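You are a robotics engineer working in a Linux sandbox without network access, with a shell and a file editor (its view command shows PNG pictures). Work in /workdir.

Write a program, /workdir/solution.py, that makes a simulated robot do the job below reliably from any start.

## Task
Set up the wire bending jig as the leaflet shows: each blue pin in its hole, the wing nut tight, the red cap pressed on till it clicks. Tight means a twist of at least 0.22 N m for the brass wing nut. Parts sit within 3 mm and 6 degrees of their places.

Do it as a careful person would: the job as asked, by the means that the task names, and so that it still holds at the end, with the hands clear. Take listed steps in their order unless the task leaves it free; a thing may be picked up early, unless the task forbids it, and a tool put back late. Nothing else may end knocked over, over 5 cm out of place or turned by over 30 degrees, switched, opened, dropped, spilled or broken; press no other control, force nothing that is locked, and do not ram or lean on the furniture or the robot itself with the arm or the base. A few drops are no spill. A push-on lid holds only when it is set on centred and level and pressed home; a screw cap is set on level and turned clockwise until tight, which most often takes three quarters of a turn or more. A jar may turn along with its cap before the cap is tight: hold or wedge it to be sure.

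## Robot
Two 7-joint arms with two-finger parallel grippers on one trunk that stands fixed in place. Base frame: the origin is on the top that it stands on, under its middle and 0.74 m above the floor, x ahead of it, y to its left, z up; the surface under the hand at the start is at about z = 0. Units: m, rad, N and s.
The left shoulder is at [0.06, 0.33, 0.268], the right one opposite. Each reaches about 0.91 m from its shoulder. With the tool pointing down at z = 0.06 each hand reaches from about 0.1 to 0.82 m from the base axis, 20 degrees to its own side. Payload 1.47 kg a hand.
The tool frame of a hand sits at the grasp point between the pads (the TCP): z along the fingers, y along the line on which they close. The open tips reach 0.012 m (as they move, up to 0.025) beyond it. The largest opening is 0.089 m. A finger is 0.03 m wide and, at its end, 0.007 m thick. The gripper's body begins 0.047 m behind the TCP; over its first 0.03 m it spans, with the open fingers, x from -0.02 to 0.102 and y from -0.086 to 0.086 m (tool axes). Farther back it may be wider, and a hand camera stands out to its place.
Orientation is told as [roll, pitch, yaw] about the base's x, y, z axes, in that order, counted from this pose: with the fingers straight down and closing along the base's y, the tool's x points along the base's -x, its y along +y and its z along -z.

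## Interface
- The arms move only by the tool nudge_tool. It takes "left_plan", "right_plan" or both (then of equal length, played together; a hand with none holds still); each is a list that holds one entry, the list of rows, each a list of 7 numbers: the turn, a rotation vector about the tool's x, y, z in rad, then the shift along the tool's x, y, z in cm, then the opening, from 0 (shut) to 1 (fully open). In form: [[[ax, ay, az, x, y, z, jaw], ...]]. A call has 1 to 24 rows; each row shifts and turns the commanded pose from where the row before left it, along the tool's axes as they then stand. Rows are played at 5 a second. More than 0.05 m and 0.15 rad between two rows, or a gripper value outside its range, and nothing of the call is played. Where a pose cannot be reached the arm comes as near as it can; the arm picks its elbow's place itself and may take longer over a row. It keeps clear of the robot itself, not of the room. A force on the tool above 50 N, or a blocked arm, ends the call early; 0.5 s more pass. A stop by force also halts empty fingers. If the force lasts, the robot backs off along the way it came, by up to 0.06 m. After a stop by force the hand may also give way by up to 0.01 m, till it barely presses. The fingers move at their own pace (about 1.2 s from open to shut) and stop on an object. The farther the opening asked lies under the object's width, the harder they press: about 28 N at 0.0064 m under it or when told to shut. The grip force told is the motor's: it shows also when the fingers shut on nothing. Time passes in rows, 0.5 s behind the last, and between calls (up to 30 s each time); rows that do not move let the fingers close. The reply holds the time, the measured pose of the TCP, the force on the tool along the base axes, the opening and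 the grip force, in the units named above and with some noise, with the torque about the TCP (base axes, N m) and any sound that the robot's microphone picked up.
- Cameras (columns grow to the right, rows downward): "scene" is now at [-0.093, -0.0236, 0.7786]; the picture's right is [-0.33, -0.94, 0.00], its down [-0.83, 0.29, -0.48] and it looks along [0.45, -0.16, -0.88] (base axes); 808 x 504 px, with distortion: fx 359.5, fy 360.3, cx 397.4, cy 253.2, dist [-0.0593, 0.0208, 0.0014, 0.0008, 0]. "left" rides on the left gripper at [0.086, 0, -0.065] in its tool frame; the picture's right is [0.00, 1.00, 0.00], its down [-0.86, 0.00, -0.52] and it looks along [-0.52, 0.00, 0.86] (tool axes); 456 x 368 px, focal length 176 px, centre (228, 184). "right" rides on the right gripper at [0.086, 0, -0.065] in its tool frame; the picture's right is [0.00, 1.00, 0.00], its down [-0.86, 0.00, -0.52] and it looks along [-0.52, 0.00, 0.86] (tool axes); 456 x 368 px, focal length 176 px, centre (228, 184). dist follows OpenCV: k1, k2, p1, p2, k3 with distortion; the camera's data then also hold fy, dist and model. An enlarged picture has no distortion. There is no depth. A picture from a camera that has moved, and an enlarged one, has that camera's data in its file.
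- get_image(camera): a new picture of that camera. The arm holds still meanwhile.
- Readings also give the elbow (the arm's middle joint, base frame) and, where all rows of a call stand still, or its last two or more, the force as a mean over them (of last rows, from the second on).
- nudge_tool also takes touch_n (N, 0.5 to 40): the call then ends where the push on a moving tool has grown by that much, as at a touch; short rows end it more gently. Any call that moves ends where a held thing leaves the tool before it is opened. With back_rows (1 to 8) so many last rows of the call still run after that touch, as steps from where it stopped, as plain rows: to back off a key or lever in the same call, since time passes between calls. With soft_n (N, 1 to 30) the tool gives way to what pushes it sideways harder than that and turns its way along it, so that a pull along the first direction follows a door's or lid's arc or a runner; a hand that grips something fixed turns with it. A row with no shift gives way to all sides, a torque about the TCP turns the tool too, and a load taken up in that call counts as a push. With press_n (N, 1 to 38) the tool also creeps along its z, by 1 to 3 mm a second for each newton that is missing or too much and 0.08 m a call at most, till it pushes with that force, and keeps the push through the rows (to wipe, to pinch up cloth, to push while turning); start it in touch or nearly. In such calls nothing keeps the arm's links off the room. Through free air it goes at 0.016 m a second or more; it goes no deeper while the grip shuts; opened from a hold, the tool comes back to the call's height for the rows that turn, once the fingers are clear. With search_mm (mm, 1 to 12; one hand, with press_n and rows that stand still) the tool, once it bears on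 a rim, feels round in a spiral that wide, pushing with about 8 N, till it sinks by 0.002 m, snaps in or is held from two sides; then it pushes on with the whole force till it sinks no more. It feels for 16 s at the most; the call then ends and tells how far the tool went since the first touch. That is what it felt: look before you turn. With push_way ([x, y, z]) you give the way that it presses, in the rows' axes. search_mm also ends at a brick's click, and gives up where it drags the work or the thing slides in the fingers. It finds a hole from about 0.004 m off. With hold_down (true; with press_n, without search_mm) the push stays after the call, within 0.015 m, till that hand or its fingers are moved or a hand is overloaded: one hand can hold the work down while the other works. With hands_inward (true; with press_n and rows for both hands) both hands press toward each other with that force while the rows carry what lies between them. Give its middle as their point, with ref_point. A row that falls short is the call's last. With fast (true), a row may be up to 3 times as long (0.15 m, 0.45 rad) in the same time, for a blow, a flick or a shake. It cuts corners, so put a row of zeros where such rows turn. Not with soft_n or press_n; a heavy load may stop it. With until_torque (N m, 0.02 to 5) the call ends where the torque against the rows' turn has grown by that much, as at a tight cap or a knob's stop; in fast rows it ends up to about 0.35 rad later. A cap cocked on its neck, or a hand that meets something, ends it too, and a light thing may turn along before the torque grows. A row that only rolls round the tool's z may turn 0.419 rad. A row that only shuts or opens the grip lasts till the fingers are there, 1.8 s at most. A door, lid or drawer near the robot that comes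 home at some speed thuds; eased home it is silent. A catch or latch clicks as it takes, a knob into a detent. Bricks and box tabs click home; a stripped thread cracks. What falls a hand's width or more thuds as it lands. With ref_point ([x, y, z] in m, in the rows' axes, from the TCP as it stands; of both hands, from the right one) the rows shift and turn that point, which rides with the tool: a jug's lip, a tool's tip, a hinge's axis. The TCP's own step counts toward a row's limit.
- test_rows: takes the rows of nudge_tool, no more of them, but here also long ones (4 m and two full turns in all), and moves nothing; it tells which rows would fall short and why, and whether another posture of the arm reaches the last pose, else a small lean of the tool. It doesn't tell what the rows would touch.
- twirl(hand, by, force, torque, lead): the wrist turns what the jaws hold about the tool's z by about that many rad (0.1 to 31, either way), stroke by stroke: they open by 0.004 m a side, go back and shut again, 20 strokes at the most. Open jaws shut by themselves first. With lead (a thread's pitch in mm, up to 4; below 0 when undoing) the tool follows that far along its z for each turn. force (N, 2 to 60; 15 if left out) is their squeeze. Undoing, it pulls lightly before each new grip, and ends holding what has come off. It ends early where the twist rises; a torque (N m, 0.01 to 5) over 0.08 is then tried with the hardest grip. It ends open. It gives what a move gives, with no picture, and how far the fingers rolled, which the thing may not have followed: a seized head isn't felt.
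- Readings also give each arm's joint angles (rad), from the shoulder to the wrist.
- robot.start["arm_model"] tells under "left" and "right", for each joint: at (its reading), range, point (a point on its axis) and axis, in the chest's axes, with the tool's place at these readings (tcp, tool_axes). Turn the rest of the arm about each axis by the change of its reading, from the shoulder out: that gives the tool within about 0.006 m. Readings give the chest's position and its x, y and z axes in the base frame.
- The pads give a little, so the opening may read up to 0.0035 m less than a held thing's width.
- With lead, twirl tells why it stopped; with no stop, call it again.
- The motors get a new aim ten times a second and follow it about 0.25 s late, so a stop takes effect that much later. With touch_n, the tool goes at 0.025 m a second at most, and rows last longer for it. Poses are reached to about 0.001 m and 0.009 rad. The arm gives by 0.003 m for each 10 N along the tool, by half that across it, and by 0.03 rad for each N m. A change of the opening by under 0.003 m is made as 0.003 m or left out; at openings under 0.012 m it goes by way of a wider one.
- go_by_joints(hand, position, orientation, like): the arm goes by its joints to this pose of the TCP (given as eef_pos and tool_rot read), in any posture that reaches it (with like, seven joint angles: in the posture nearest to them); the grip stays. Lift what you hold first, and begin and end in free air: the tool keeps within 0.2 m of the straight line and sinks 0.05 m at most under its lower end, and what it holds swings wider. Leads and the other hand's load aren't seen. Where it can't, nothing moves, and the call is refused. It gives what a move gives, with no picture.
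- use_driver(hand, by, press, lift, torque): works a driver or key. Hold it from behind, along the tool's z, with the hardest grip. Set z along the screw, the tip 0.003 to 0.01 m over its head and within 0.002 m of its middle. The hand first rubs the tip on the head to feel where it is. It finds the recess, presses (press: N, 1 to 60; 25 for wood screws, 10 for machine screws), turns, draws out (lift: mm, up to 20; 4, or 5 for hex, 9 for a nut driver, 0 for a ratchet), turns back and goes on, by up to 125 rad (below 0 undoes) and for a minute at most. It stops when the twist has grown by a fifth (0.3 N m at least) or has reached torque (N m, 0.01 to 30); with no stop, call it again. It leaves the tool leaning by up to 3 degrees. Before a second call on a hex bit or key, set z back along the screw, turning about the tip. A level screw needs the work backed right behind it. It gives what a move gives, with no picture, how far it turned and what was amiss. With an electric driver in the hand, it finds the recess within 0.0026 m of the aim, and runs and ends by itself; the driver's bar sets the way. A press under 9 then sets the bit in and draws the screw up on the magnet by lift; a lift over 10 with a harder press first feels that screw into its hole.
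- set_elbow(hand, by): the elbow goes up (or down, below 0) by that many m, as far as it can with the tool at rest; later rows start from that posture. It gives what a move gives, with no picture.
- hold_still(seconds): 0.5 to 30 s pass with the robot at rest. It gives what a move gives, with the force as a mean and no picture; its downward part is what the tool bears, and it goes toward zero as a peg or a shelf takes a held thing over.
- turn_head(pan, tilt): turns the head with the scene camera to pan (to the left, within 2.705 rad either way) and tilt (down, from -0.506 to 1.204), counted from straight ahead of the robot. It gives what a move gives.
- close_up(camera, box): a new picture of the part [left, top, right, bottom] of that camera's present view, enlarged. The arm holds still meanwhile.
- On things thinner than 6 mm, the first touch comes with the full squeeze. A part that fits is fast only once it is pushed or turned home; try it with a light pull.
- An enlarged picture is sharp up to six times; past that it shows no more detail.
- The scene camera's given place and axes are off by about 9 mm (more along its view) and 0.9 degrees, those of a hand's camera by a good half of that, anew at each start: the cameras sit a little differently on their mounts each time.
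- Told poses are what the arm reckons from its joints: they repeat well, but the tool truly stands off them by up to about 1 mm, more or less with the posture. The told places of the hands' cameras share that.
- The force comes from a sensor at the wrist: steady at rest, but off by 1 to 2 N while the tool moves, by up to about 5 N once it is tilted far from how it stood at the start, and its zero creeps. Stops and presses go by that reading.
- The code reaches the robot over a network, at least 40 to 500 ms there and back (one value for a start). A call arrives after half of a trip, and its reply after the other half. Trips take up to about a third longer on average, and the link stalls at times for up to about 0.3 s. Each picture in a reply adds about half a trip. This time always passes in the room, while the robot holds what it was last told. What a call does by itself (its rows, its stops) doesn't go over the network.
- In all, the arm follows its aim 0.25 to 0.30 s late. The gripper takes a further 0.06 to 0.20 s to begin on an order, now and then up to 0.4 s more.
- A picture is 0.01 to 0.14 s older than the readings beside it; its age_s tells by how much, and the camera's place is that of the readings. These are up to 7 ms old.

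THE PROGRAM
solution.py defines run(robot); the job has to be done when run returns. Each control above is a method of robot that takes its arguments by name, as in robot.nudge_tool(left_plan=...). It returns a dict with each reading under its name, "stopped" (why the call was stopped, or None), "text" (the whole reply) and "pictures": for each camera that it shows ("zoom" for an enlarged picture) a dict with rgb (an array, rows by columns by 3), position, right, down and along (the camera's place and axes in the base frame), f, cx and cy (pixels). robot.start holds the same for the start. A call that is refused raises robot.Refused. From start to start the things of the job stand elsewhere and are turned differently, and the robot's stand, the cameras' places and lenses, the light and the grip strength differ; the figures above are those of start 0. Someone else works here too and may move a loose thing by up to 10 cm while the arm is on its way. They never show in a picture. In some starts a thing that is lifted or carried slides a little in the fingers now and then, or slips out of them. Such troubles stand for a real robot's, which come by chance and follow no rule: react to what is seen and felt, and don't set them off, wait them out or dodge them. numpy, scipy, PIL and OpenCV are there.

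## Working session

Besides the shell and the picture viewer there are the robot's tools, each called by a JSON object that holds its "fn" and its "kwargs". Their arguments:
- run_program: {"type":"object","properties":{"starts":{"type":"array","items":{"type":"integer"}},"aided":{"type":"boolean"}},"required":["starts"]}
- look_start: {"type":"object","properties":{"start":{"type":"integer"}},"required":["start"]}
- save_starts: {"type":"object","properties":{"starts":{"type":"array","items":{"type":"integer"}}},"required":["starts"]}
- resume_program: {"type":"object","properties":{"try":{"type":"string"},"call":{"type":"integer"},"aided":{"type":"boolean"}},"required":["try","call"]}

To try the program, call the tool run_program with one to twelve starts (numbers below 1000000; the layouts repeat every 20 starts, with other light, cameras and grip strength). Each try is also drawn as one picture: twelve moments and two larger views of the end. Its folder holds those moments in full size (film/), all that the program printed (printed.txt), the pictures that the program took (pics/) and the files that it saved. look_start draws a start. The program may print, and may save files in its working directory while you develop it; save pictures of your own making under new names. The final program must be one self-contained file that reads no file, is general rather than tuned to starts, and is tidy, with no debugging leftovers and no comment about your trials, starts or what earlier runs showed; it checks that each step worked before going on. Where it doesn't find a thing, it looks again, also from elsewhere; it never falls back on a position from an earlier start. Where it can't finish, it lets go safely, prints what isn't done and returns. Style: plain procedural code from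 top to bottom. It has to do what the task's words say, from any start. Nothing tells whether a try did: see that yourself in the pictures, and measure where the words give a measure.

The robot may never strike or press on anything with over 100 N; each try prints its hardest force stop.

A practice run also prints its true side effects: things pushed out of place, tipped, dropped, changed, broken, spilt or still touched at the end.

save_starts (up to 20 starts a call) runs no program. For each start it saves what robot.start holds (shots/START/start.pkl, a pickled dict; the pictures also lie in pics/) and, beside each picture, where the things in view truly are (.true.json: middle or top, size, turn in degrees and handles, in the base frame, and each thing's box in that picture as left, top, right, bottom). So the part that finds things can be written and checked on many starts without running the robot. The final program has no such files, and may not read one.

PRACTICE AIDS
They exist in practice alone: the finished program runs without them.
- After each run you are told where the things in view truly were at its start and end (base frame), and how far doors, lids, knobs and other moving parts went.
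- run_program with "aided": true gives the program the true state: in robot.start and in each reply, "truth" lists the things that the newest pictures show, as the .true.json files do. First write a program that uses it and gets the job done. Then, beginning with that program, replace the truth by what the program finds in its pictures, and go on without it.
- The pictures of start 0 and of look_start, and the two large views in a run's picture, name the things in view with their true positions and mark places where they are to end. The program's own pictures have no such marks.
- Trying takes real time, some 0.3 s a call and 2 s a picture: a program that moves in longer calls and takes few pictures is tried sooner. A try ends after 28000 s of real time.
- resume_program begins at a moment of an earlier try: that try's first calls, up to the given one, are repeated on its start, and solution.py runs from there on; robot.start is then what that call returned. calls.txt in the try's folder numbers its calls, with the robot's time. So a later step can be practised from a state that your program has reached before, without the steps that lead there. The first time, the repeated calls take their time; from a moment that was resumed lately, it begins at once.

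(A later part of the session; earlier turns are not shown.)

```bash
cd /workdir; cat src/s05_arm.py src/s06_move.py
```

```text
# ---------------------------------------------------------------- the room as a map of heights, a mm to the cell

MAP_CORNER = np.array([-0.2, -0.95])
MAP_CELLS = (1050, 1900)
SIDE_ROOMS = (2, 5, 10)
UNSEEN = [box((680, 860), (-950, 950), (0, 1500)), box((150, 680), (-800, 800), (0, 140))]


def stamp(heights, corners):
    """Raise the map to the top of a solid."""
    low = np.clip(((corners.min(0)[:2] - MAP_CORNER) / MM).astype(int), 0, MAP_CELLS)
    high = np.clip(((corners.max(0)[:2] - MAP_CORNER) / MM).astype(int) + 2, 0, MAP_CELLS)
    cells = grid(np.arange(low[0], high[0]), np.arange(low[1], high[1]), [0]) * MM + np.r_[MAP_CORNER, 0]
    enter, leave = ray_spans(faces(corners), cells, UP[None])
    patch = heights[low[0]:high[0], low[1]:high[1]]
    np.maximum(patch, np.where(enter < leave, leave, 0).reshape(patch.shape), out=patch)


def height_at(heights, points):
    cells = ((points[..., :2] - MAP_CORNER) / MM + 0.5).astype(int)
    return heights[cells[..., 0].clip(0, MAP_CELLS[0] - 1), cells[..., 1].clip(0, MAP_CELLS[1] - 1)]


def disc(radius):
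    return cv2.getStructuringElement(cv2.MORPH_ELLIPSE, (2 * radius + 1,) * 2)


def solids_of(job, without=None):
    """The solids of every known part but one."""
    return [apply(part["frame"], corners) for part in job["parts"] if part is not without and part["frame"] is not None
            for corners in PARTS[part["kind"]]["solids"]]


def heights_of(job, without=None):
    heights = job["ground"].copy()
    for corners in solids_of(job, without):
        stamp(heights, corners)
    return heights


def room_of(job, without=None):
    """The map as it is, widened by each of SIDE_ROOMS, and widened by the radius of an arm."""
    heights = heights_of(job, without)
    near = np.dstack([cv2.dilate(heights, disc(side)) for side in SIDE_ROOMS])
    wide = cv2.resize(cv2.dilate(near[::10, ::10, -1], disc(5)), MAP_CELLS[::-1], interpolation=cv2.INTER_NEAREST)
    return dict(bare=heights, near=near, wide=wide)


def headroom(heights, frames, points, needs=0.0):
    """For each frame, the least height of its points over the map."""
    placed = apply(frames, points)
    return (placed[..., 2] - height_at(heights, placed) - needs).min(-1)


# ---------------------------------------------------------------- the arms

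DOWNWARD = np.diag([-1.0, 1.0, -1.0])
MAST = (np.array([[0.0, 0.0, 0.0]]), np.array([[-0.06, 0.0, 0.8]]), np.array([0.06]))
LINK_RADII = np.array([0.06, 0.06, 0.06, 0.055, 0.06, 0.055, 0.055, 0.05, 0.045])
# The robot keeps these balls (x, y, z, radius) of a finger, from its tip, and of half a hand out of the capsules of an arm's foot.
FINGER_BALLS = np.array([(-7, 2.5, -6, 18), (1, -1, -27, 28.5), (-1, 44.5, -75, 16.5)]) * MM
HAND_BALLS = np.array([(4, 36.5, -38, 24.5), (84, 0, -65, 20), (-39, 11, -93, 25.5), (3, 24.5, -143, 38), (0, 0, -200, 52)]) * MM
FOOT = np.array([(16, 0, 60), (9, 0, 113), (3, 0, 190)]) * MM, np.array([(16, 0, 61), (5, 0, 175), (-1, 0, 270)]) * MM, np.array([62, 56, 59]) * MM
ANY_OPENING = (0.02, WIDEST)
PARKING = np.array([1.1, -0.25, -2.8, 1.75, 0.0, 1.2, 0.0])


def facing(yaw, pitch=0.0):
    """The tool's axes with its camera on the side that yaw points away from, raised by pitch."""
    return about("z", yaw) @ about("y", pitch) @ DOWNWARD


def arm_of(start, hand):
    model, chest = start["arm_model"][hand], pose(start["chest position"], np.array(start["chest axes"]).T)
    axes = unit(np.array(model["axis"]) @ chest[:3, :3].T)
    return dict(hand=hand, at=np.array(model["at"]), limits=np.array(model["range"]), points=apply(chest, model["point"]),
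                axes=axes, crosses=np.cross(np.eye(3), axes[:, None]),
                tool=chest @ pose(model["tcp"], np.array(model["tool_axes"]).T))


def chain(arm, angles):
    """For rows of joint angles: the tool's poses, and a point on each joint's axis with its direction."""
    change = (angles - arm["at"])[..., None, None]
    turns = np.eye(3) + np.sin(change) * arm["crosses"] + (1 - np.cos(change)) * (arm["crosses"] @ arm["crosses"])
    turned, offset, points, axes = np.tile(np.eye(3), (len(angles), 1, 1)), 0, [], []
    for joint in range(7):
        points.append(turned @ arm["points"][joint] + offset)
        axes.append(turned @ arm["axes"][joint])
        turned = turned @ turns[:, joint]
        offset = points[-1] - turned @ arm["points"][joint]
    return pose(offset, turned) @ arm["tool"], np.stack(points, 1), np.stack(axes, 1)


def plain_posture(arm, tools):
    """A first guess of the joint angles: the elbow up, the arm turned toward the wrist."""
    wrists = tools[:, :3, 3] - 0.25 * tools[:, :3, 2] - arm["points"][0]
    angles = np.tile([0.0, -0.2, 0.0, 2.1, 0.0, 1.1, 0.0], (len(tools), 1))
    angles[:, 0] = np.arctan2(wrists[:, 1], wrists[:, 0]) * arm["axes"][0, 2]
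    reached, _, axes = chain(arm, angles)
    angles[:, 6] = np.arctan2((np.cross(reached[:, :3, 1], tools[:, :3, 1]) * axes[:, 6]).sum(1),
                              (reached[:, :3, 1] * tools[:, :3, 1]).sum(1))
    return angles


def converge(arm, tools, angles, sloth):
    """Move rows of joint angles, each joint the less the greater its sloth, to their tool poses; also tells which get there."""
    for _ in range(16):
        reached, points, axes = chain(arm, angles)
        miss = np.c_[tools[:, :3, 3] - reached[:, :3, 3], 0.3 * turn_of(tools[:, :3, :3] @ np.swapaxes(reached[:, :3, :3], 1, 2))]
        slopes = np.concatenate([np.cross(axes, reached[:, None, :3, 3] - points), 0.3 * axes], 2)
        step = np.linalg.solve(slopes @ np.swapaxes(slopes, 1, 2) + 2e-4 * np.diag(sloth), slopes @ miss[..., None])[..., 0]
        angles = angles + step / np.maximum(np.abs(step).max(1, keepdims=True) / 0.4, 1)
    return angles, length(miss) < MM


def solve(arm, tools, near=None, spare=0.08):
    """Joint angles for a stack of tool poses, and which of them reach their pose with that much of the joints' ranges to spare.
    Where the wrist's roll would run out, the elbow swings aside to make up for it."""
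    start = plain_posture(arm, tools) if near is None else np.tile(near, (len(tools), 1))
    angles, reached = converge(arm, tools, start, [1, 1, 4, 1, 2, 1, 1])
    if near is None:
        angles[:, 6] = (angles[:, 6] + np.pi) % (2 * np.pi) - np.pi
    end = arm["limits"][6, 1] - 1.5 * spare
    over = reached & (np.abs(angles[:, 6]) > end) & (np.abs(angles[:, 6]) < end + 0.3)
    if over.any():
        angles[over, 6] = angles[over, 6].clip(-end, end)
        angles[over], reached[over] = converge(arm, tools[over], angles[over], [1, 1, 1, 1, 1, 1, 1e9])
    slack = np.minimum(angles - arm["limits"][:, 0], arm["limits"][:, 1] - angles).min(1)
    return angles, reached & (slack > spare)


def skeleton(arm, angles):
    """The tool's poses and the ends of the arm's links, from its foot to its flange."""
    tools, points, axes = chain(arm, angles)
    bend = points[:, 4] + axes[:, 4] * ((points[:, 3] - points[:, 4]) * axes[:, 4]).sum(1, keepdims=True)
    upward, aside = points[:, 2] - points[:, 0], points[:, 0] + 0.075 * axes[:, 1] * arm["axes"][0, 2]
    ends = [points[:, 0] * [1, 1, 0], points[:, 0], aside, aside + 0.4 * upward, points[:, 0] + 0.7 * upward, points[:, 3], bend, points[:, 4],
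            tools[:, :3, 3] - 0.27 * tools[:, :3, 2], tools[:, :3, 3] - 0.17 * tools[:, :3, 2]]
    return tools, np.stack(ends, 1)


def gaps(points, starts, ends, radii):
    """Distances from points (..., n, 3) to the nearest of some capsules (..., m, 3)."""
    spans, offsets = (ends - starts)[..., None, :, :], points[..., None, :] - starts[..., None, :, :]
    share = np.clip((offsets * spans).sum(-1) / (spans * spans).sum(-1), 0, 1)
    return (length(offsets - share[..., None] * spans) - radii).min(-1)


def foot_room(job, tools, openings):
    """How far each tool pose keeps off the arms' feet, as the robot reckons it, with the fingers at any of these openings."""
    balls = np.vstack([FINGER_BALLS + [0, opening / 2, fingertip(opening), 0] for opening in openings] + [HAND_BALLS])
    balls = np.vstack([balls, balls * [1, -1, 1, 1]])
    centres = apply(tools, balls[:, :3])
    return np.min([gaps(centres - job[hand]["points"][0] * [1, 1, 0], *FOOT) - balls[:, 3] for hand in HANDS], axis=(0, 2)) + 4 * MM


def from_foot(job, places):
    """The level way to each place from the nearer of the arms' feet."""
    left, right = ((places - job[hand]["points"][0]) * [1, 1, 0] for hand in HANDS)
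    return np.where((length(left) < length(right))[..., None], left, right)


def ways_up(job, tools, openings):
    """The way to come to each tool pose and leave it by: straight up, or slanting outward where an arm's foot bulges over it."""
    return UP + 0.35 * unit(from_foot(job, tools[:, :3, 3])) * (foot_room(job, shifted(tools, 0.03 * UP), openings) < 0.014)[:, None]


def arm_room(job, hand, angles, room, openings):
    """For rows of joint angles, how far the arm keeps off the room, itself and the parked other arm."""
    other = job[other_hand(hand)]
    tools, ends = skeleton(job[hand], angles)
    parked = skeleton(other, PARKING[None])[1][0]
    starts, stops, radii = np.vstack([parked[:-1], MAST[0]]), np.vstack([parked[1:], MAST[1]]), np.r_[LINK_RADII, MAST[2]]
    links = np.concatenate([ends[:, 5:], (ends[:, 4:-1] + ends[:, 5:]) / 2], 1)
    girths = np.tile(LINK_RADII[4:], 2)
    gripper = apply(tools, gripper_points(*openings)[0][::16])
    own = ends[:, :5], ends[:, 1:6], LINK_RADII[:5]
    return np.min([(links[..., 2] - height_at(room["wide"], links) - girths).min(1),
                   (gaps(links, starts, stops, radii) - girths).min(1), gaps(gripper, starts, stops, radii).min(1),
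                   gaps(gripper, *own).min(1), (gaps(ends[:, 7:], *own) - LINK_RADII[6:]).min(1),
                   foot_room(job, tools, openings)], axis=0)


def other_hand(hand):
    return HANDS[1 - HANDS.index(hand)]


def reach_costs(job, hand, tools, room, openings=ANY_OPENING):
    """How awkward each tool pose is for the hand, there and a little above (infinite if out of reach), and its angles."""
    costs, ways = np.zeros(len(tools)), ways_up(job, tools, openings)
    passing = foot_room(job, shifted(tools, 0.02 * ways), openings)
    for lift in (0.07, 0.0):
        angles, reached = solve(job[hand], shifted(tools, lift * ways))
        spare = np.minimum(arm_room(job, hand, angles, room, openings), passing)
        costs += np.where(reached & (spare > 0.008), 2 * ramp(spare, 0.05, 0.008) + 2 * ramp(spare, 0.013, 0.008), np.inf)
    costs += 1.5 * ramp(np.abs(angles[:, 5]), 0.35, 0.1) + ramp(np.abs(angles[:, 6]), 2.4, 3.0) + 0.3 * np.abs(angles[:, 4])
    costs += 2 * ramp(angles[:, 3], 2.98, 3.05)
    costs += 1.5 * ramp(length(tools[:, :2, 3] - job[hand]["points"][0, :2]), 0.45, 0.85)
    for who, tool in job["refused"]:
        alike = (apart(tools, tool) < 0.1) & (length(turn_of(tools[:, :3, :3] @ tool[:3, :3].T)) < 0.5)
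        costs += 4 * alike * (who == hand)
    return costs, angles


# ---------------------------------------------------------------- moving

def note(job, reply):
    job["now"] = reply
    job["snapped"] |= "snap" in str(reply.get("heard"))
    return reply


def tool_of(job, hand):
    now = job["now"]
    return pose(now[hand + "_eef_pos"], Rotation.from_euler("xyz", now[hand + "_tool_rot"]).as_matrix() @ DOWNWARD)


def joints_of(job, hand):
    return np.array(job["now"][hand + "_joint angles"])


def opening_of(job, hand):
    return job["now"][hand + "_opening"]


def play(job, hand, rows, **options):
    """Play rows of a turn (rad) and a shift (m) in the tool's axes with the opening last asked; returns the reply."""
    plan = [[*map(float, row[:3]), *map(float, 100 * np.array(row[3:])), float(job[hand]["jaw"] / WIDEST)] for row in rows]
    return note(job, job["robot"].nudge_tool(**{hand + "_plan": [plan]}, **options))


def slide(job, hand, goal, pace=0.03, **options):
    """Move the tool straight to goal by pace (m) a row; tells whether it got there."""
    arm = job[hand]
    spin, way = turn_of(arm["aim"][:3, :3].T @ goal[:3, :3]), goal[:3, 3] - arm["aim"][:3, 3]
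    count = int(np.clip(np.ceil(max(length(way) / pace, length(spin) / 0.12)), 1, 24))
    rows = [[*spin / count, *way / count @ arm["aim"][:3, :3] @ turn(spin * k / count)] for k in range(count)]
    stopped = play(job, hand, rows, **options)["stopped"]
    there = not stopped and apart(tool_of(job, hand), goal) < 3 * MM
    arm["aim"] = goal if there else tool_of(job, hand)
    return there


def rise(job, hand, by, pace=0.03, **options):
    """Lift the tool, edging outward where the robot holds it off an arm's foot; tells whether it got that high."""
    goal = shifted(job[hand]["aim"], by * ways_up(job, job[hand]["aim"][None], [opening_of(job, hand)])[0])
    outward = 4 * MM * unit(from_foot(job, goal[:3, 3]))
    for _ in range(4):
        if slide(job, hand, goal, pace, **options):
            return True
        if job["now"]["stopped"] or not slide(job, hand, shifted(job[hand]["aim"], outward), touch_n=8):
            return False
        goal = shifted(goal, outward)
    return False


def set_jaw(job, hand, opening):
    """Open or shut the fingers and wait for them."""
    if opening != job[hand]["jaw"]:
        job[hand]["jaw"] = min(opening, WIDEST)
        play(job, hand, np.zeros((3, 6)))


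def swing(job, hand, goal, angles, splits=2):
    """Go by the joints to goal, in halves if the whole is refused; tells whether the tool got there."""
    orientation = Rotation.from_matrix(goal[:3, :3] @ DOWNWARD).as_euler("xyz")
    try:
        reply = note(job, job["robot"].go_by_joints(hand=hand, position=goal[:3, 3].tolist(),
                                                    orientation=orientation.tolist(), like=angles.tolist()))
    except job["robot"].Refused:
        middle = (joints_of(job, hand) + angles) / 2
        halves = (chain(job[hand], middle[None])[0][0], middle), (goal, angles)
        return splits > 0 and all(swing(job, hand, *half, splits - 1) for half in halves)
    miss = np.inf if reply["stopped"] else apart(tool_of(job, hand), goal)
    job[hand]["aim"] = goal if miss < 3 * MM else tool_of(job, hand)
    return miss < 8 * MM


def swing_is_clear(job, hand, start, end, room):
    """Whether the joints can go straight from start to end with gripper, load and arm clear of everything."""
    arm = job[hand]
    path = np.linspace(start, end, int(np.abs(end - start).max() / 0.03) + 3)
    opening = round(opening_of(job, hand), 3)
    points = gripper_points(opening)[0]
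    if arm["held"] is not None:
        points = np.vstack([points, apply(arm["hold"], PARTS[arm["held"]["kind"]]["skin"])])
    if headroom(room["near"][..., -1], chain(arm, path)[0], points).min() < 0.014:
        return False
    spare = arm_room(job, hand, path, room, [opening])
    return spare.min() > min(0.005, spare[0] - MM)


def legs(arm, start, end):
    """A straight move of the joints, cut into pieces in which the tool strays little from a line."""
    places = chain(arm, np.linspace(start, end, 21))[0][:, :3, 3]
    stray = gaps(places, places[:1], places[-1:] + 1e-6, 0.0).max() / 0.13
    sink = (min(places[0, 2], places[-1, 2]) - places[:, 2].min()) / 0.03
    angles = np.linspace(start, end, int(np.sqrt(max(stray, sink))) + 2)[1:]
    return list(zip(chain(arm, angles)[0], angles))


def route(job, hand, goal, angles, room):
    """The lowest clear way to goal: a pose straight above the tool, then poses to go to by the joints with their angles."""
    arm, here, joints = job[hand], job[hand]["aim"], joints_of(job, hand)
    levels = np.arange(0.0, 0.36, 0.025)
    starts, ends = (shifted(tool, np.maximum(levels - tool[2, 3], 0)[:, None] * UP) for tool in (here, goal))
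    (first, first_fine), (last, last_fine) = solve(arm, starts, joints, 0.01), solve(arm, ends, angles)
    first_fine |= apart(starts, here) == 0
    for k in np.flatnonzero(first_fine & last_fine):
        if swing_is_clear(job, hand, first[k], last[k], room):
            return starts[k], legs(arm, first[k], last[k])[:-1] + [(ends[k], last[k])]
    for posture in ([-0.2, 0.0, 2.1, 0.0, 1.1], [-0.4, 0.0, 1.9, 0.0, 1.55]):
        for share in (0.5, 0.2, 0.8):
            middle = np.r_[(joints[0] + joints[2]) * (1 - share) + (angles[0] + angles[2]) * share, posture, (joints[6] + angles[6]) / 2]
            up = next((k for k in np.flatnonzero(first_fine) if swing_is_clear(job, hand, first[k], middle, room)), None)
            down = next((k for k in np.flatnonzero(last_fine) if swing_is_clear(job, hand, middle, last[k], room)), None)
            if up is not None and down is not None:
                return starts[up], legs(arm, first[up], middle) + legs(arm, middle, last[down])[:-1] + [(ends[down], last[down])]
    return None, []


def travel(job, hand, goal, angles, room):
    """Take the tool through free air to goal, the other arm parked first; tells whether it got there."""
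    if goal is not job[hand]["park"]:
        park(job, other_hand(hand))
    job[hand]["parked"] = False
    above, stages = route(job, hand, goal, angles, room)
    if above is None and job[hand]["aim"][2, 3] < 0.2:
        rise(job, hand, 0.06)
        above, stages = route(job, hand, goal, angles, room)
    there = (above is not None
             and (apart(above, job[hand]["aim"]) < MM or slide(job, hand, above))
             and all(swing(job, hand, *stage) for stage in stages)
             and (apart(goal, job[hand]["aim"]) < MM or slide(job, hand, goal, 0.02)))
    if not there:
        job["refused"].append((hand, goal))
    return there


def park(job, hand):
    """Swing an arm out to its own side, clear of the work and of the scene camera's view."""
    arm = job[hand]
    if not arm["parked"] and not travel(job, hand, arm["park"], PARKING, room_of(job)):
        rise(job, hand, max(0.3 - arm["aim"][2, 3], 0.02))
        if not swing(job, hand, arm["park"], PARKING):
            raise RuntimeError(f"the {hand} arm cannot get out of the way")
    arm["parked"] = True


def new_job(robot):
    job = dict(robot=robot, now=robot.start, refused=[], mirages=[], snapped=False, stale=True, ground=np.zeros(MAP_CELLS, np.float32),
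               parts=[dict(kind=kind, frame=None, done=None, rest=np.inf, fails=0) for _, kind, _ in STEPS])
    for corners in UNSEEN:
        stamp(job["ground"], corners)
    for name in HANDS + ("scene",):
        picture = robot.start["pictures"][name]
        lens = dict(f=picture["f"], centre=np.array([picture["cx"], picture["cy"]]), size=np.array(picture["rgb"].shape[1::-1]))
        job[name] = dict(lens=lens, mount=np.eye(4), balance=np.zeros(2))
    for hand in HANDS:
        arm = arm_of(robot.start, hand)
        job[hand].update(arm, park=chain(arm, PARKING[None])[0][0], parked=False, aim=tool_of(job, hand), jaw=WIDEST, held=None)
    return job
```

```bash
cd /workdir; cat src/s07_look.py src/s08_survey.py
```

```text
# ---------------------------------------------------------------- taking pictures

def enlarge(job, name, told, target, half):
    """An enlarged picture of half (m) to each side of target, from a camera that is told to be at that pose."""
    whole = dict(job[name]["lens"], camera=told @ job[name]["mount"])
    reach = np.clip(half * whole["f"] / length(target - told[:3, 3]) / whole["size"][0], 1 / 12, 1 / 2) * whole["size"]
    middle = np.clip(project(whole, target), reach, whole["size"] - reach)
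    reply = job["robot"].close_up(camera=name, box=[int(round(v)) for v in (*(middle - reach), *(middle + reach))])
    return make_view(reply["pictures"]["zoom"], job[name], told)


def finger_blockers(tool, opening):
    return [faces(apply(tool, solid)) for solid in finger_solids(opening)[:4]]


def hand_view(job, hand, target, half, heights=None):
    note(job, job["robot"].hold_still(seconds=0.5))
    tool = tool_of(job, hand)
    return dict(enlarge(job, hand, tool @ LENS, target, half), blockers=finger_blockers(tool, opening_of(job, hand)), heights=heights)


def scene_view(job, target, half, heights=None):
    return dict(enlarge(job, "scene", job["scene"]["told"], target, half), heights=heights)


def looking_at(target, axes, distance):
    """The tool poses with these axes from which the hand's camera looks straight at target."""
    return pose(target - axes @ (LENS[:3, 3] + distance * LENS[:3, 2]), axes)


# ---------------------------------------------------------------- the plate, the cameras' mounts and the surroundings

def read_plate(view, rough):
    """The plate's pose by this picture alone, the holes that show and their pixels."""
    plate = spot_plate(view, rough[:3, 3], (0.16, 0.18), turn_of(rough[:3, :3])[2] + np.radians([-2, 0, 2]))[1]
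    for reach, least in ((7 * MM, 10), (5 * MM, 10), (2.5 * MM, 21)):
        numbers, pixels = find_holes(view, plate, HOLES, reach)
        if len(numbers) < least:
            return None
        plate = fit_holes(view, plate, HOLES[numbers], pixels)
    return plate, HOLES[numbers], pixels


def set_balance(camera, view, plate):
    """The plate is grey: its colour in the picture gives the camera's colour cast."""
    camera["balance"] = camera["balance"] + np.median(sample(view["tones"], project(view, apply(plate, BLANKS))[None])[0, :, 1:], 0)


def find_plate(job):
    """The plate's rough pose from the scene camera, looked for with the head turned several ways."""
    for pan in (0.0, 0.3, -0.3):
        note(job, job["robot"].turn_head(pan=pan, tilt=1.07))
        picture = job["robot"].get_image(camera="scene")["pictures"]["scene"]
        axes = Rotation.from_matrix(np.array([picture["right"], picture["down"], picture["along"]]).T).as_matrix()
        job["scene"]["told"] = pose(picture["position"], axes)
        middle = about("z", pan) @ np.array([0.37, 0.0, PLATE_TOP])
        view = scene_view(job, middle, 0.4)
        score, plate = spot_plate(view, middle, (0.25, 0.36), np.radians(np.arange(-20, 21, 2)))
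        if score > 0.6:
            return plate
    raise RuntimeError("the plate is nowhere to be seen")


def map_of(job, fixtures, extras):
    heights = np.zeros(MAP_CELLS, np.float32)
    for corners in [apply(job["plate"], solid) for solid in fixtures] + extras:
        stamp(heights, corners)
    return heights


def find_leaflet(job):
    """The room that the leaflet and its prop take up, by the bright outline of the sheet."""
    view = scene_view(job, apply(job["plate"], [0.25, 0, 0.1]), 0.4)
    places = grid(np.arange(0.12, 0.24, 3 * MM), np.arange(-0.22, 0.22, 4 * MM), np.radians(np.arange(-6, 7, 2)))
    frames = job["plate"] @ pose(places * [1, 1, 0] + (3 * MM - PLATE_TOP) * UP, about("z", places[:, 2]) @ about("y", 0.515))
    outlines = [np.vstack([grid([0], np.arange(-180, 181, 40), [-out, 302 + out]), grid([0], [-210 - out, 210 + out], np.arange(20, 300, 40))])
                for out in (-2, 2)]
    inside, outside = (sample(view["tones"][..., 0], project(view, apply(frames, outline * MM))) for outline in outlines)
    rough = frames[(inside - outside).clip(0, 0.3).mean(1).argmax()]
    sheet = refine(LEAFLET, rough, [view], (4, 3, 2, 2), hold=(rough, [0.01, 0.005, 0.03, 0.01, 0.01, MM]))
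    corners = apply(sheet, LEAFLET["corners"])
    return np.vstack([corners, corners * [1, 1, 0] + [0.06, 0, 0]])


def add_cloth(job):
    """Put the shirt beside the board on the map, as a heap that rises steeply from its orange outline."""
    middle = apply(job["plate"], [-0.03, 0.63, -0.033])
    view = scene_view(job, middle, 0.35)
    orange, points = top_view(view, paint_map(view, "orange"), middle, (0.24, 0.195))
    outline = cv2.morphologyEx(cv2.morphologyEx((orange > 0.5).astype(np.uint8), cv2.MORPH_OPEN, disc(4)), cv2.MORPH_CLOSE, disc(12))
    heap = np.minimum(1.5 * 2 * MM * cv2.distanceTransform(outline, cv2.DIST_L2, 5), 0.13).repeat(2, 0).repeat(2, 1)
    low = ((points[0, 0, :2] - MAP_CORNER) / MM).astype(int)
    patch = job["ground"][low[0]:low[0] + heap.shape[0], low[1]:low[1] + heap.shape[1]]
    np.maximum(patch, heap[:patch.shape[0], :patch.shape[1]], out=patch)


def calibrate_hand(job, hand):
    """Look at the plate from several sides and solve for the camera's mount and the plate's pose, which is returned."""
    arm, room, sights = job[hand], room_of(job), []
    middle = apply(job["plate"], hole(2, 2))
    outward = np.arctan2(*(arm["points"][0] - middle)[1::-1])
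    for yaw, pitch, aside in ((-2.0, 0, 0), (-1.0, 0.6, 0), (0, 0, 0.06), (0, 0, -0.06), (1.0, 0.6, 0), (2.0, 0, 0),
                              (1, 0, 0), (-1, 0, 0), (0, -0.25, 0)):
        axes = facing(outward + yaw, pitch)
        tool = looking_at(middle + aside * axes[:, 1], axes, 0.22)
        costs, angles = reach_costs(job, hand, tool[None], room)
        if len(sights) < 6 and np.isfinite(costs[0]) and travel(job, hand, tool, angles[0], room):
            view = hand_view(job, hand, middle, 0.15)
            reading = read_plate(view, job["plate"])
            if reading is not None:
                sights.append((view, *reading))
    if len(sights) < 4:
        raise RuntimeError(f"the {hand} camera cannot make out the plate")

    def poses(x):
        return pose(x[3:6], turn(x[:3])), job["plate"] @ pose((x[6], x[7], 0), about("z", x[8]))

    def misses(x):
        mount, plate = poses(x)
        return np.concatenate([(project(dict(view, camera=view["told"] @ mount), apply(plate, holes)) - pixels).ravel()
                               for view, _, holes, pixels in sights] + [x[:3] * 150])

    arm["mount"], plate = poses(least_squares(misses, np.zeros(9), loss="soft_l1", x_scale=0.01).x)
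    set_balance(arm, *sights[0][:2])
    return plate


def calibrate_scene(job):
    """Correct the scene camera's mount by the plate, whose pose the hands have measured."""
    view = scene_view(job, job["plate"][:3, 3], 0.2)
    reading = read_plate(view, job["plate"])
    if reading is None:
        raise RuntimeError("the scene camera cannot make out the plate")

    def misses(x):
        seen = project(dict(view, camera=view["told"] @ pose(x[3:], turn(x[:3]))), apply(job["plate"], reading[1]))
        return np.r_[(seen - reading[2]).ravel() / 0.15, x[:3] / 0.02, x[3:] / 0.01]

    x = least_squares(misses, np.zeros(6), loss="soft_l1", x_scale=0.01).x
    job["scene"]["mount"] = pose(x[3:], turn(x[:3]))
    set_balance(job["scene"], view, reading[0])


def get_bearings(job):
    """Measure the plate and the cameras, and map all that stays where it is."""
    for hand in HANDS:
        park(job, hand)
    job["plate"] = find_plate(job)
    unknown = [box((-200, 150), (-480, 480), (-36, 30)), box((-200, 200), (430, 800), (-36, 100)),
               np.vstack([box((130, 360), (-350, 350), (-36, -35)), box((270, 360), (-350, 350), (-36, 245))])]
    job["ground"] = map_of(job, FIXTURES, [apply(job["plate"], solid) for solid in unknown])
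    left, right = (calibrate_hand(job, hand) for hand in HANDS)
    job["plate"] = job["sighted"] = pose((left + right)[:3, 3] / 2, turn(turn_of(left[:3, :3]) / 2 + turn_of(right[:3, :3]) / 2))
    park(job, HANDS[-1])
    calibrate_scene(job)
    job["leaflet"] = find_leaflet(job)
    job["ground"] = map_of(job, FIXTURES, [job["leaflet"]])
    job["floor"] = cv2.erode(map_of(job, FIXTURES[:2], [job["leaflet"]]), disc(2))
    add_cloth(job)


# ---------------------------------------------------------------- finding the parts

SURE, DOUBTFUL = 0.75, 0.4


def next_seed(job, kind, views, tried):
    """The plainest spot of a part's paint that nothing known accounts for and that is not near one tried, with its view."""
    paint, known = PARTS[kind]["paint"], solids_of(job)
    if paint in ("white", "black"):
        known += [job["leaflet"]] + [apply(job["plate"], solid) for solid in (SHADED if paint == "black" else [LABEL])]
    best = (0.02, None, None)
    for view in views:
        unknown = paint_map(view, paint) * (1 - cv2.dilate(silhouette(view, known), disc(2)))
        spots, points = top_view(view, unknown, job["plate"][:3, 3] * [1, 1, 0] + [-0.04, 0, 0.022], (0.34, 0.72))
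        score = cv2.GaussianBlur(spots, (0, 0), 4) - cv2.GaussianBlur(spots, (0, 0), 9)
        peaks = (score == cv2.dilate(score, disc(5))) & (score > 0.02) & (height_at(job["ground"], points) < 0.07)
        for point, value in zip(points[peaks], score[peaks]):
            value *= ramp(np.abs(project(view, point) / view["tones"].shape[1::-1] - 0.5).max(), 0.52, 0.4)
            if value > best[0] and all(length(point - other) > 0.012 for other in tried):
                best = (value, point, view)
    return best[1:]


def adopt(job, kind, frame):
    """Note a find as a missing part of its kind, unless it lies within something known."""
    if (all(part["frame"] is None or apart(part["frame"], frame) > 0.011 for part in job["parts"])
            and all(what != kind or apart(mirage, frame) > 0.015 for what, mirage in job["mirages"])
            and frame[2, 3] > height_at(job["ground"], frame[:3, 3])):
        for part in missing(job, kind)[:1]:
            part["frame"] = frame


def missing(job, kind):
    return [part for part in job["parts"] if part["kind"] == kind and part["frame"] is None]


def spot_parts(job, views, least=DOUBTFUL):
    """Give a rough pose to each part that has none and shows in one of the views, the plainest finds first."""
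    finds = []
    for kind, model in PARTS.items():
        tried = []
        while missing(job, kind) and len(tried) < 10:
            point, view = next_seed(job, kind, views, tried)
            if point is None:
                break
            tried.append(point)
            frame, fit = locate(model, [view], point, 0.012, job["floor"])
            if fit > SURE:
                adopt(job, kind, frame)
            elif fit > least:
                finds.append((fit, kind, frame))
    for _, kind, frame in sorted(finds, key=lambda find: -find[0]):
        adopt(job, kind, frame)


def loose_parts(job):
    return [part for part in job["parts"] if part["frame"] is not None and not part["done"]]


def survey(job, least=DOUBTFUL):
    """Look the bench over from the head: forget the parts that have left their places and find the missing ones."""
    for hand in HANDS:
        park(job, hand)
    views = [scene_view(job, apply(job["plate"], [x, y, -0.03]), 0.25, job["ground"]) for x in (-0.13, 0.1) for y in (0.4, 0, -0.38)]
    for part in loose_parts(job):
        model = PARTS[part["kind"]]
        view = min(views, key=lambda view: length(project(view, part["frame"][:3, 3]) - np.array(view["tones"].shape[1::-1]) / 2))
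        if likeness(model, refine(model, part["frame"], [view], (3, 2, 1), hold=(part["frame"], [0.1] * 3 + [3 * MM] * 3)), [view], 0.6) < DOUBTFUL:
            part["frame"] = None
    spot_parts(job, views, least)
    job["stale"] = False


def viewpoints(job, target, distance, room, heights, points):
    """Ways to look at target, each a cost, a hand, a tool pose and joint angles; hidden points make one dearer.
    Beside an arm's foot the camera may have to keep its distance and aim past the target."""
    axes = np.concatenate([facing(np.radians(np.arange(0, 360, 30)), pitch) for pitch in (-0.2, 0.1, 0.5)])
    outward = from_foot(job, target)
    asides = np.repeat([0.0, 0.05, 0.1] if length(outward) < 0.2 else [0.0], len(axes))
    tools, ways = shifted(np.resize(looking_at(target, axes, distance), (len(asides), 4, 4)), asides[:, None] * unit(outward)), []
    hidden = np.array([1 - unblocked(dict(camera=tool @ LENS, blockers=finger_blockers(tool, WIDEST), heights=heights), points).mean()
                       for tool in tools])
    clear = headroom(room["near"][..., -1], tools, gripper_points(WIDEST)[0]) > 0.02
    for hand in HANDS:
        costs, angles = reach_costs(job, hand, tools, room)
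        costs += 6 * hidden + 12 * asides + 0.7 * job[hand]["parked"]
        ways += [(costs[k], hand, tools[k], angles[k]) for k in np.flatnonzero(np.isfinite(costs) & clear)]
    return ways


def sweep(job, kind):
    """Search the bench with the hands' cameras, the places hidden from the head first, until a part of that kind shows."""
    spots = [(-0.2, 0.33), (-0.2, -0.33), (0.15, 0.33), (0.15, 0), (0, 0), (-0.02, 0.3), (-0.02, -0.3), (-0.2, 0), (0.15, -0.33),
             (-0.1, 0.55), (0.1, 0.55), (-0.1, -0.55), (0.1, -0.55), (-0.34, 0.15), (-0.34, -0.15)]
    room, wanted = room_of(job), len(missing(job, kind))
    for x, y in spots:
        target = apply(job["plate"], [x, y, -0.02])
        ways = viewpoints(job, target, 0.3, room, job["ground"], target + grid([-0.08, 0.08], [-0.08, 0.08], [0.01]))
        for _, hand, tool, angles in sorted(ways, key=lambda way: way[0] - 3 * (way[2] @ LENS)[2, 2] ** 2)[:3]:
            if len(missing(job, kind)) == wanted and travel(job, hand, tool, angles, room):
                set_jaw(job, hand, WIDEST)
                spot_parts(job, [hand_view(job, hand, target, 0.2, job["ground"])], SURE - 0.15)
                break


def close_views(job, part, count=2):
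    """Pictures of a part from a hand's camera, from directions well apart."""
    model, target = PARTS[part["kind"]], part["frame"][:3, 3]
    room, heights, views = room_of(job), heights_of(job, part), []
    points = apply(part["frame"], model["skin"])
    points = points[points[:, 2] >= np.median(points[:, 2])] + 3 * MM * UP
    half = max(0.075, 1.3 * model["radius"])
    ways = viewpoints(job, target, 0.19 if half < 0.1 else 0.26, room, heights, points)

    def price(way):
        sight = target - (way[2] @ LENS)[:3, 3]
        alike = sum(ramp(angle_between(sight, target - view["camera"][:3, 3]), 1.1, 0.3) for view in views)
        return way[0] + 5 * alike + 0.7 * job[way[1]]["parked"] + 0.1 * np.abs(way[3] - joints_of(job, way[1])).max()

    for _ in range(min(count + 4, len(ways))):
        _, hand, tool, angles = ways.pop(min(range(len(ways)), key=lambda k: price(ways[k])))
        if len(views) < count and travel(job, hand, tool, angles, room):
            set_jaw(job, hand, WIDEST)
            views.append(hand_view(job, hand, target, half, heights))
    return views


def on_plate(job, frame):
    return (np.abs(apply(inverse(job["plate"]), frame[:3, 3])[:2]) < FIXTURES[0].max(0)[:2]).all()


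def sight_plate(job, views):
    """Note the plate's pose as a hand's camera sees it, if enough holes show; the plate has some play in its cleats."""
    def moved(x):
        return job["plate"] @ pose(x[:3], about("z", x[3]))

    def misses(x, sights):
        return np.concatenate([(project(view, apply(moved(x), HOLES[numbers])) - pixels).ravel() for view, numbers, pixels in sights]
                              + [x * [200, 200, 200, 40]])

    x = np.zeros(4)
    for reach in (5 * MM, 3 * MM):
        sights = [(view, *find_holes(view, moved(x), HOLES, reach)) for view in views]
        if sum(len(numbers) for _, numbers, _ in sights) > 4:
            x = least_squares(misses, x, loss="soft_l1", f_scale=0.3, x_scale=MM, args=(sights,)).x
    job["sighted"] = moved(x)


def follow_plate(job):
    """If the plate was last seen well off its mapped pose, move it there with all that is fitted to it."""
    shift = shifted(job["sighted"], (PLATE_TOP - job["sighted"][2, 3]) * UP) @ inverse(job["plate"])
    holes = apply(job["plate"], HOLES)
    if length(apply(shift, holes) - holes).max() > 1.3 * MM:
        job["plate"] = shift @ job["plate"]
        for part in job["parts"]:
            part["frame"] = shift @ part["frame"] if part["done"] else part["frame"]


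def inspect(job, part):
    """Measure a part and its neighbours from close by; tells whether it is there."""
    views = close_views(job, part)
    if len(views) < 2:
        return False
    for other in sorted(loose_parts(job), key=lambda other: apart(other["frame"], part["frame"]))[::-1]:
        model = PARTS[other["kind"]]
        if apart(other["frame"], part["frame"]) < 0.06:
            heights = heights_of(job, other)
            frame, fit = locate(model, [dict(view, heights=heights) for view in views], other["frame"][:3, 3], 0.016)
            if fit > 0.5:
                other["frame"] = squared_up(model, frame)
                gap = headroom(job["floor"], other["frame"], model["corners"])
                other["frame"][2, 3] -= gap * (abs(gap) < 1.5 * MM)
    if on_plate(job, part["frame"]):
        sight_plate(job, views)
    if fit <= 0.5:
        job["mirages"].append((part["kind"], part["frame"]))
        part["frame"], job["stale"] = None, True
    return fit > 0.5
```

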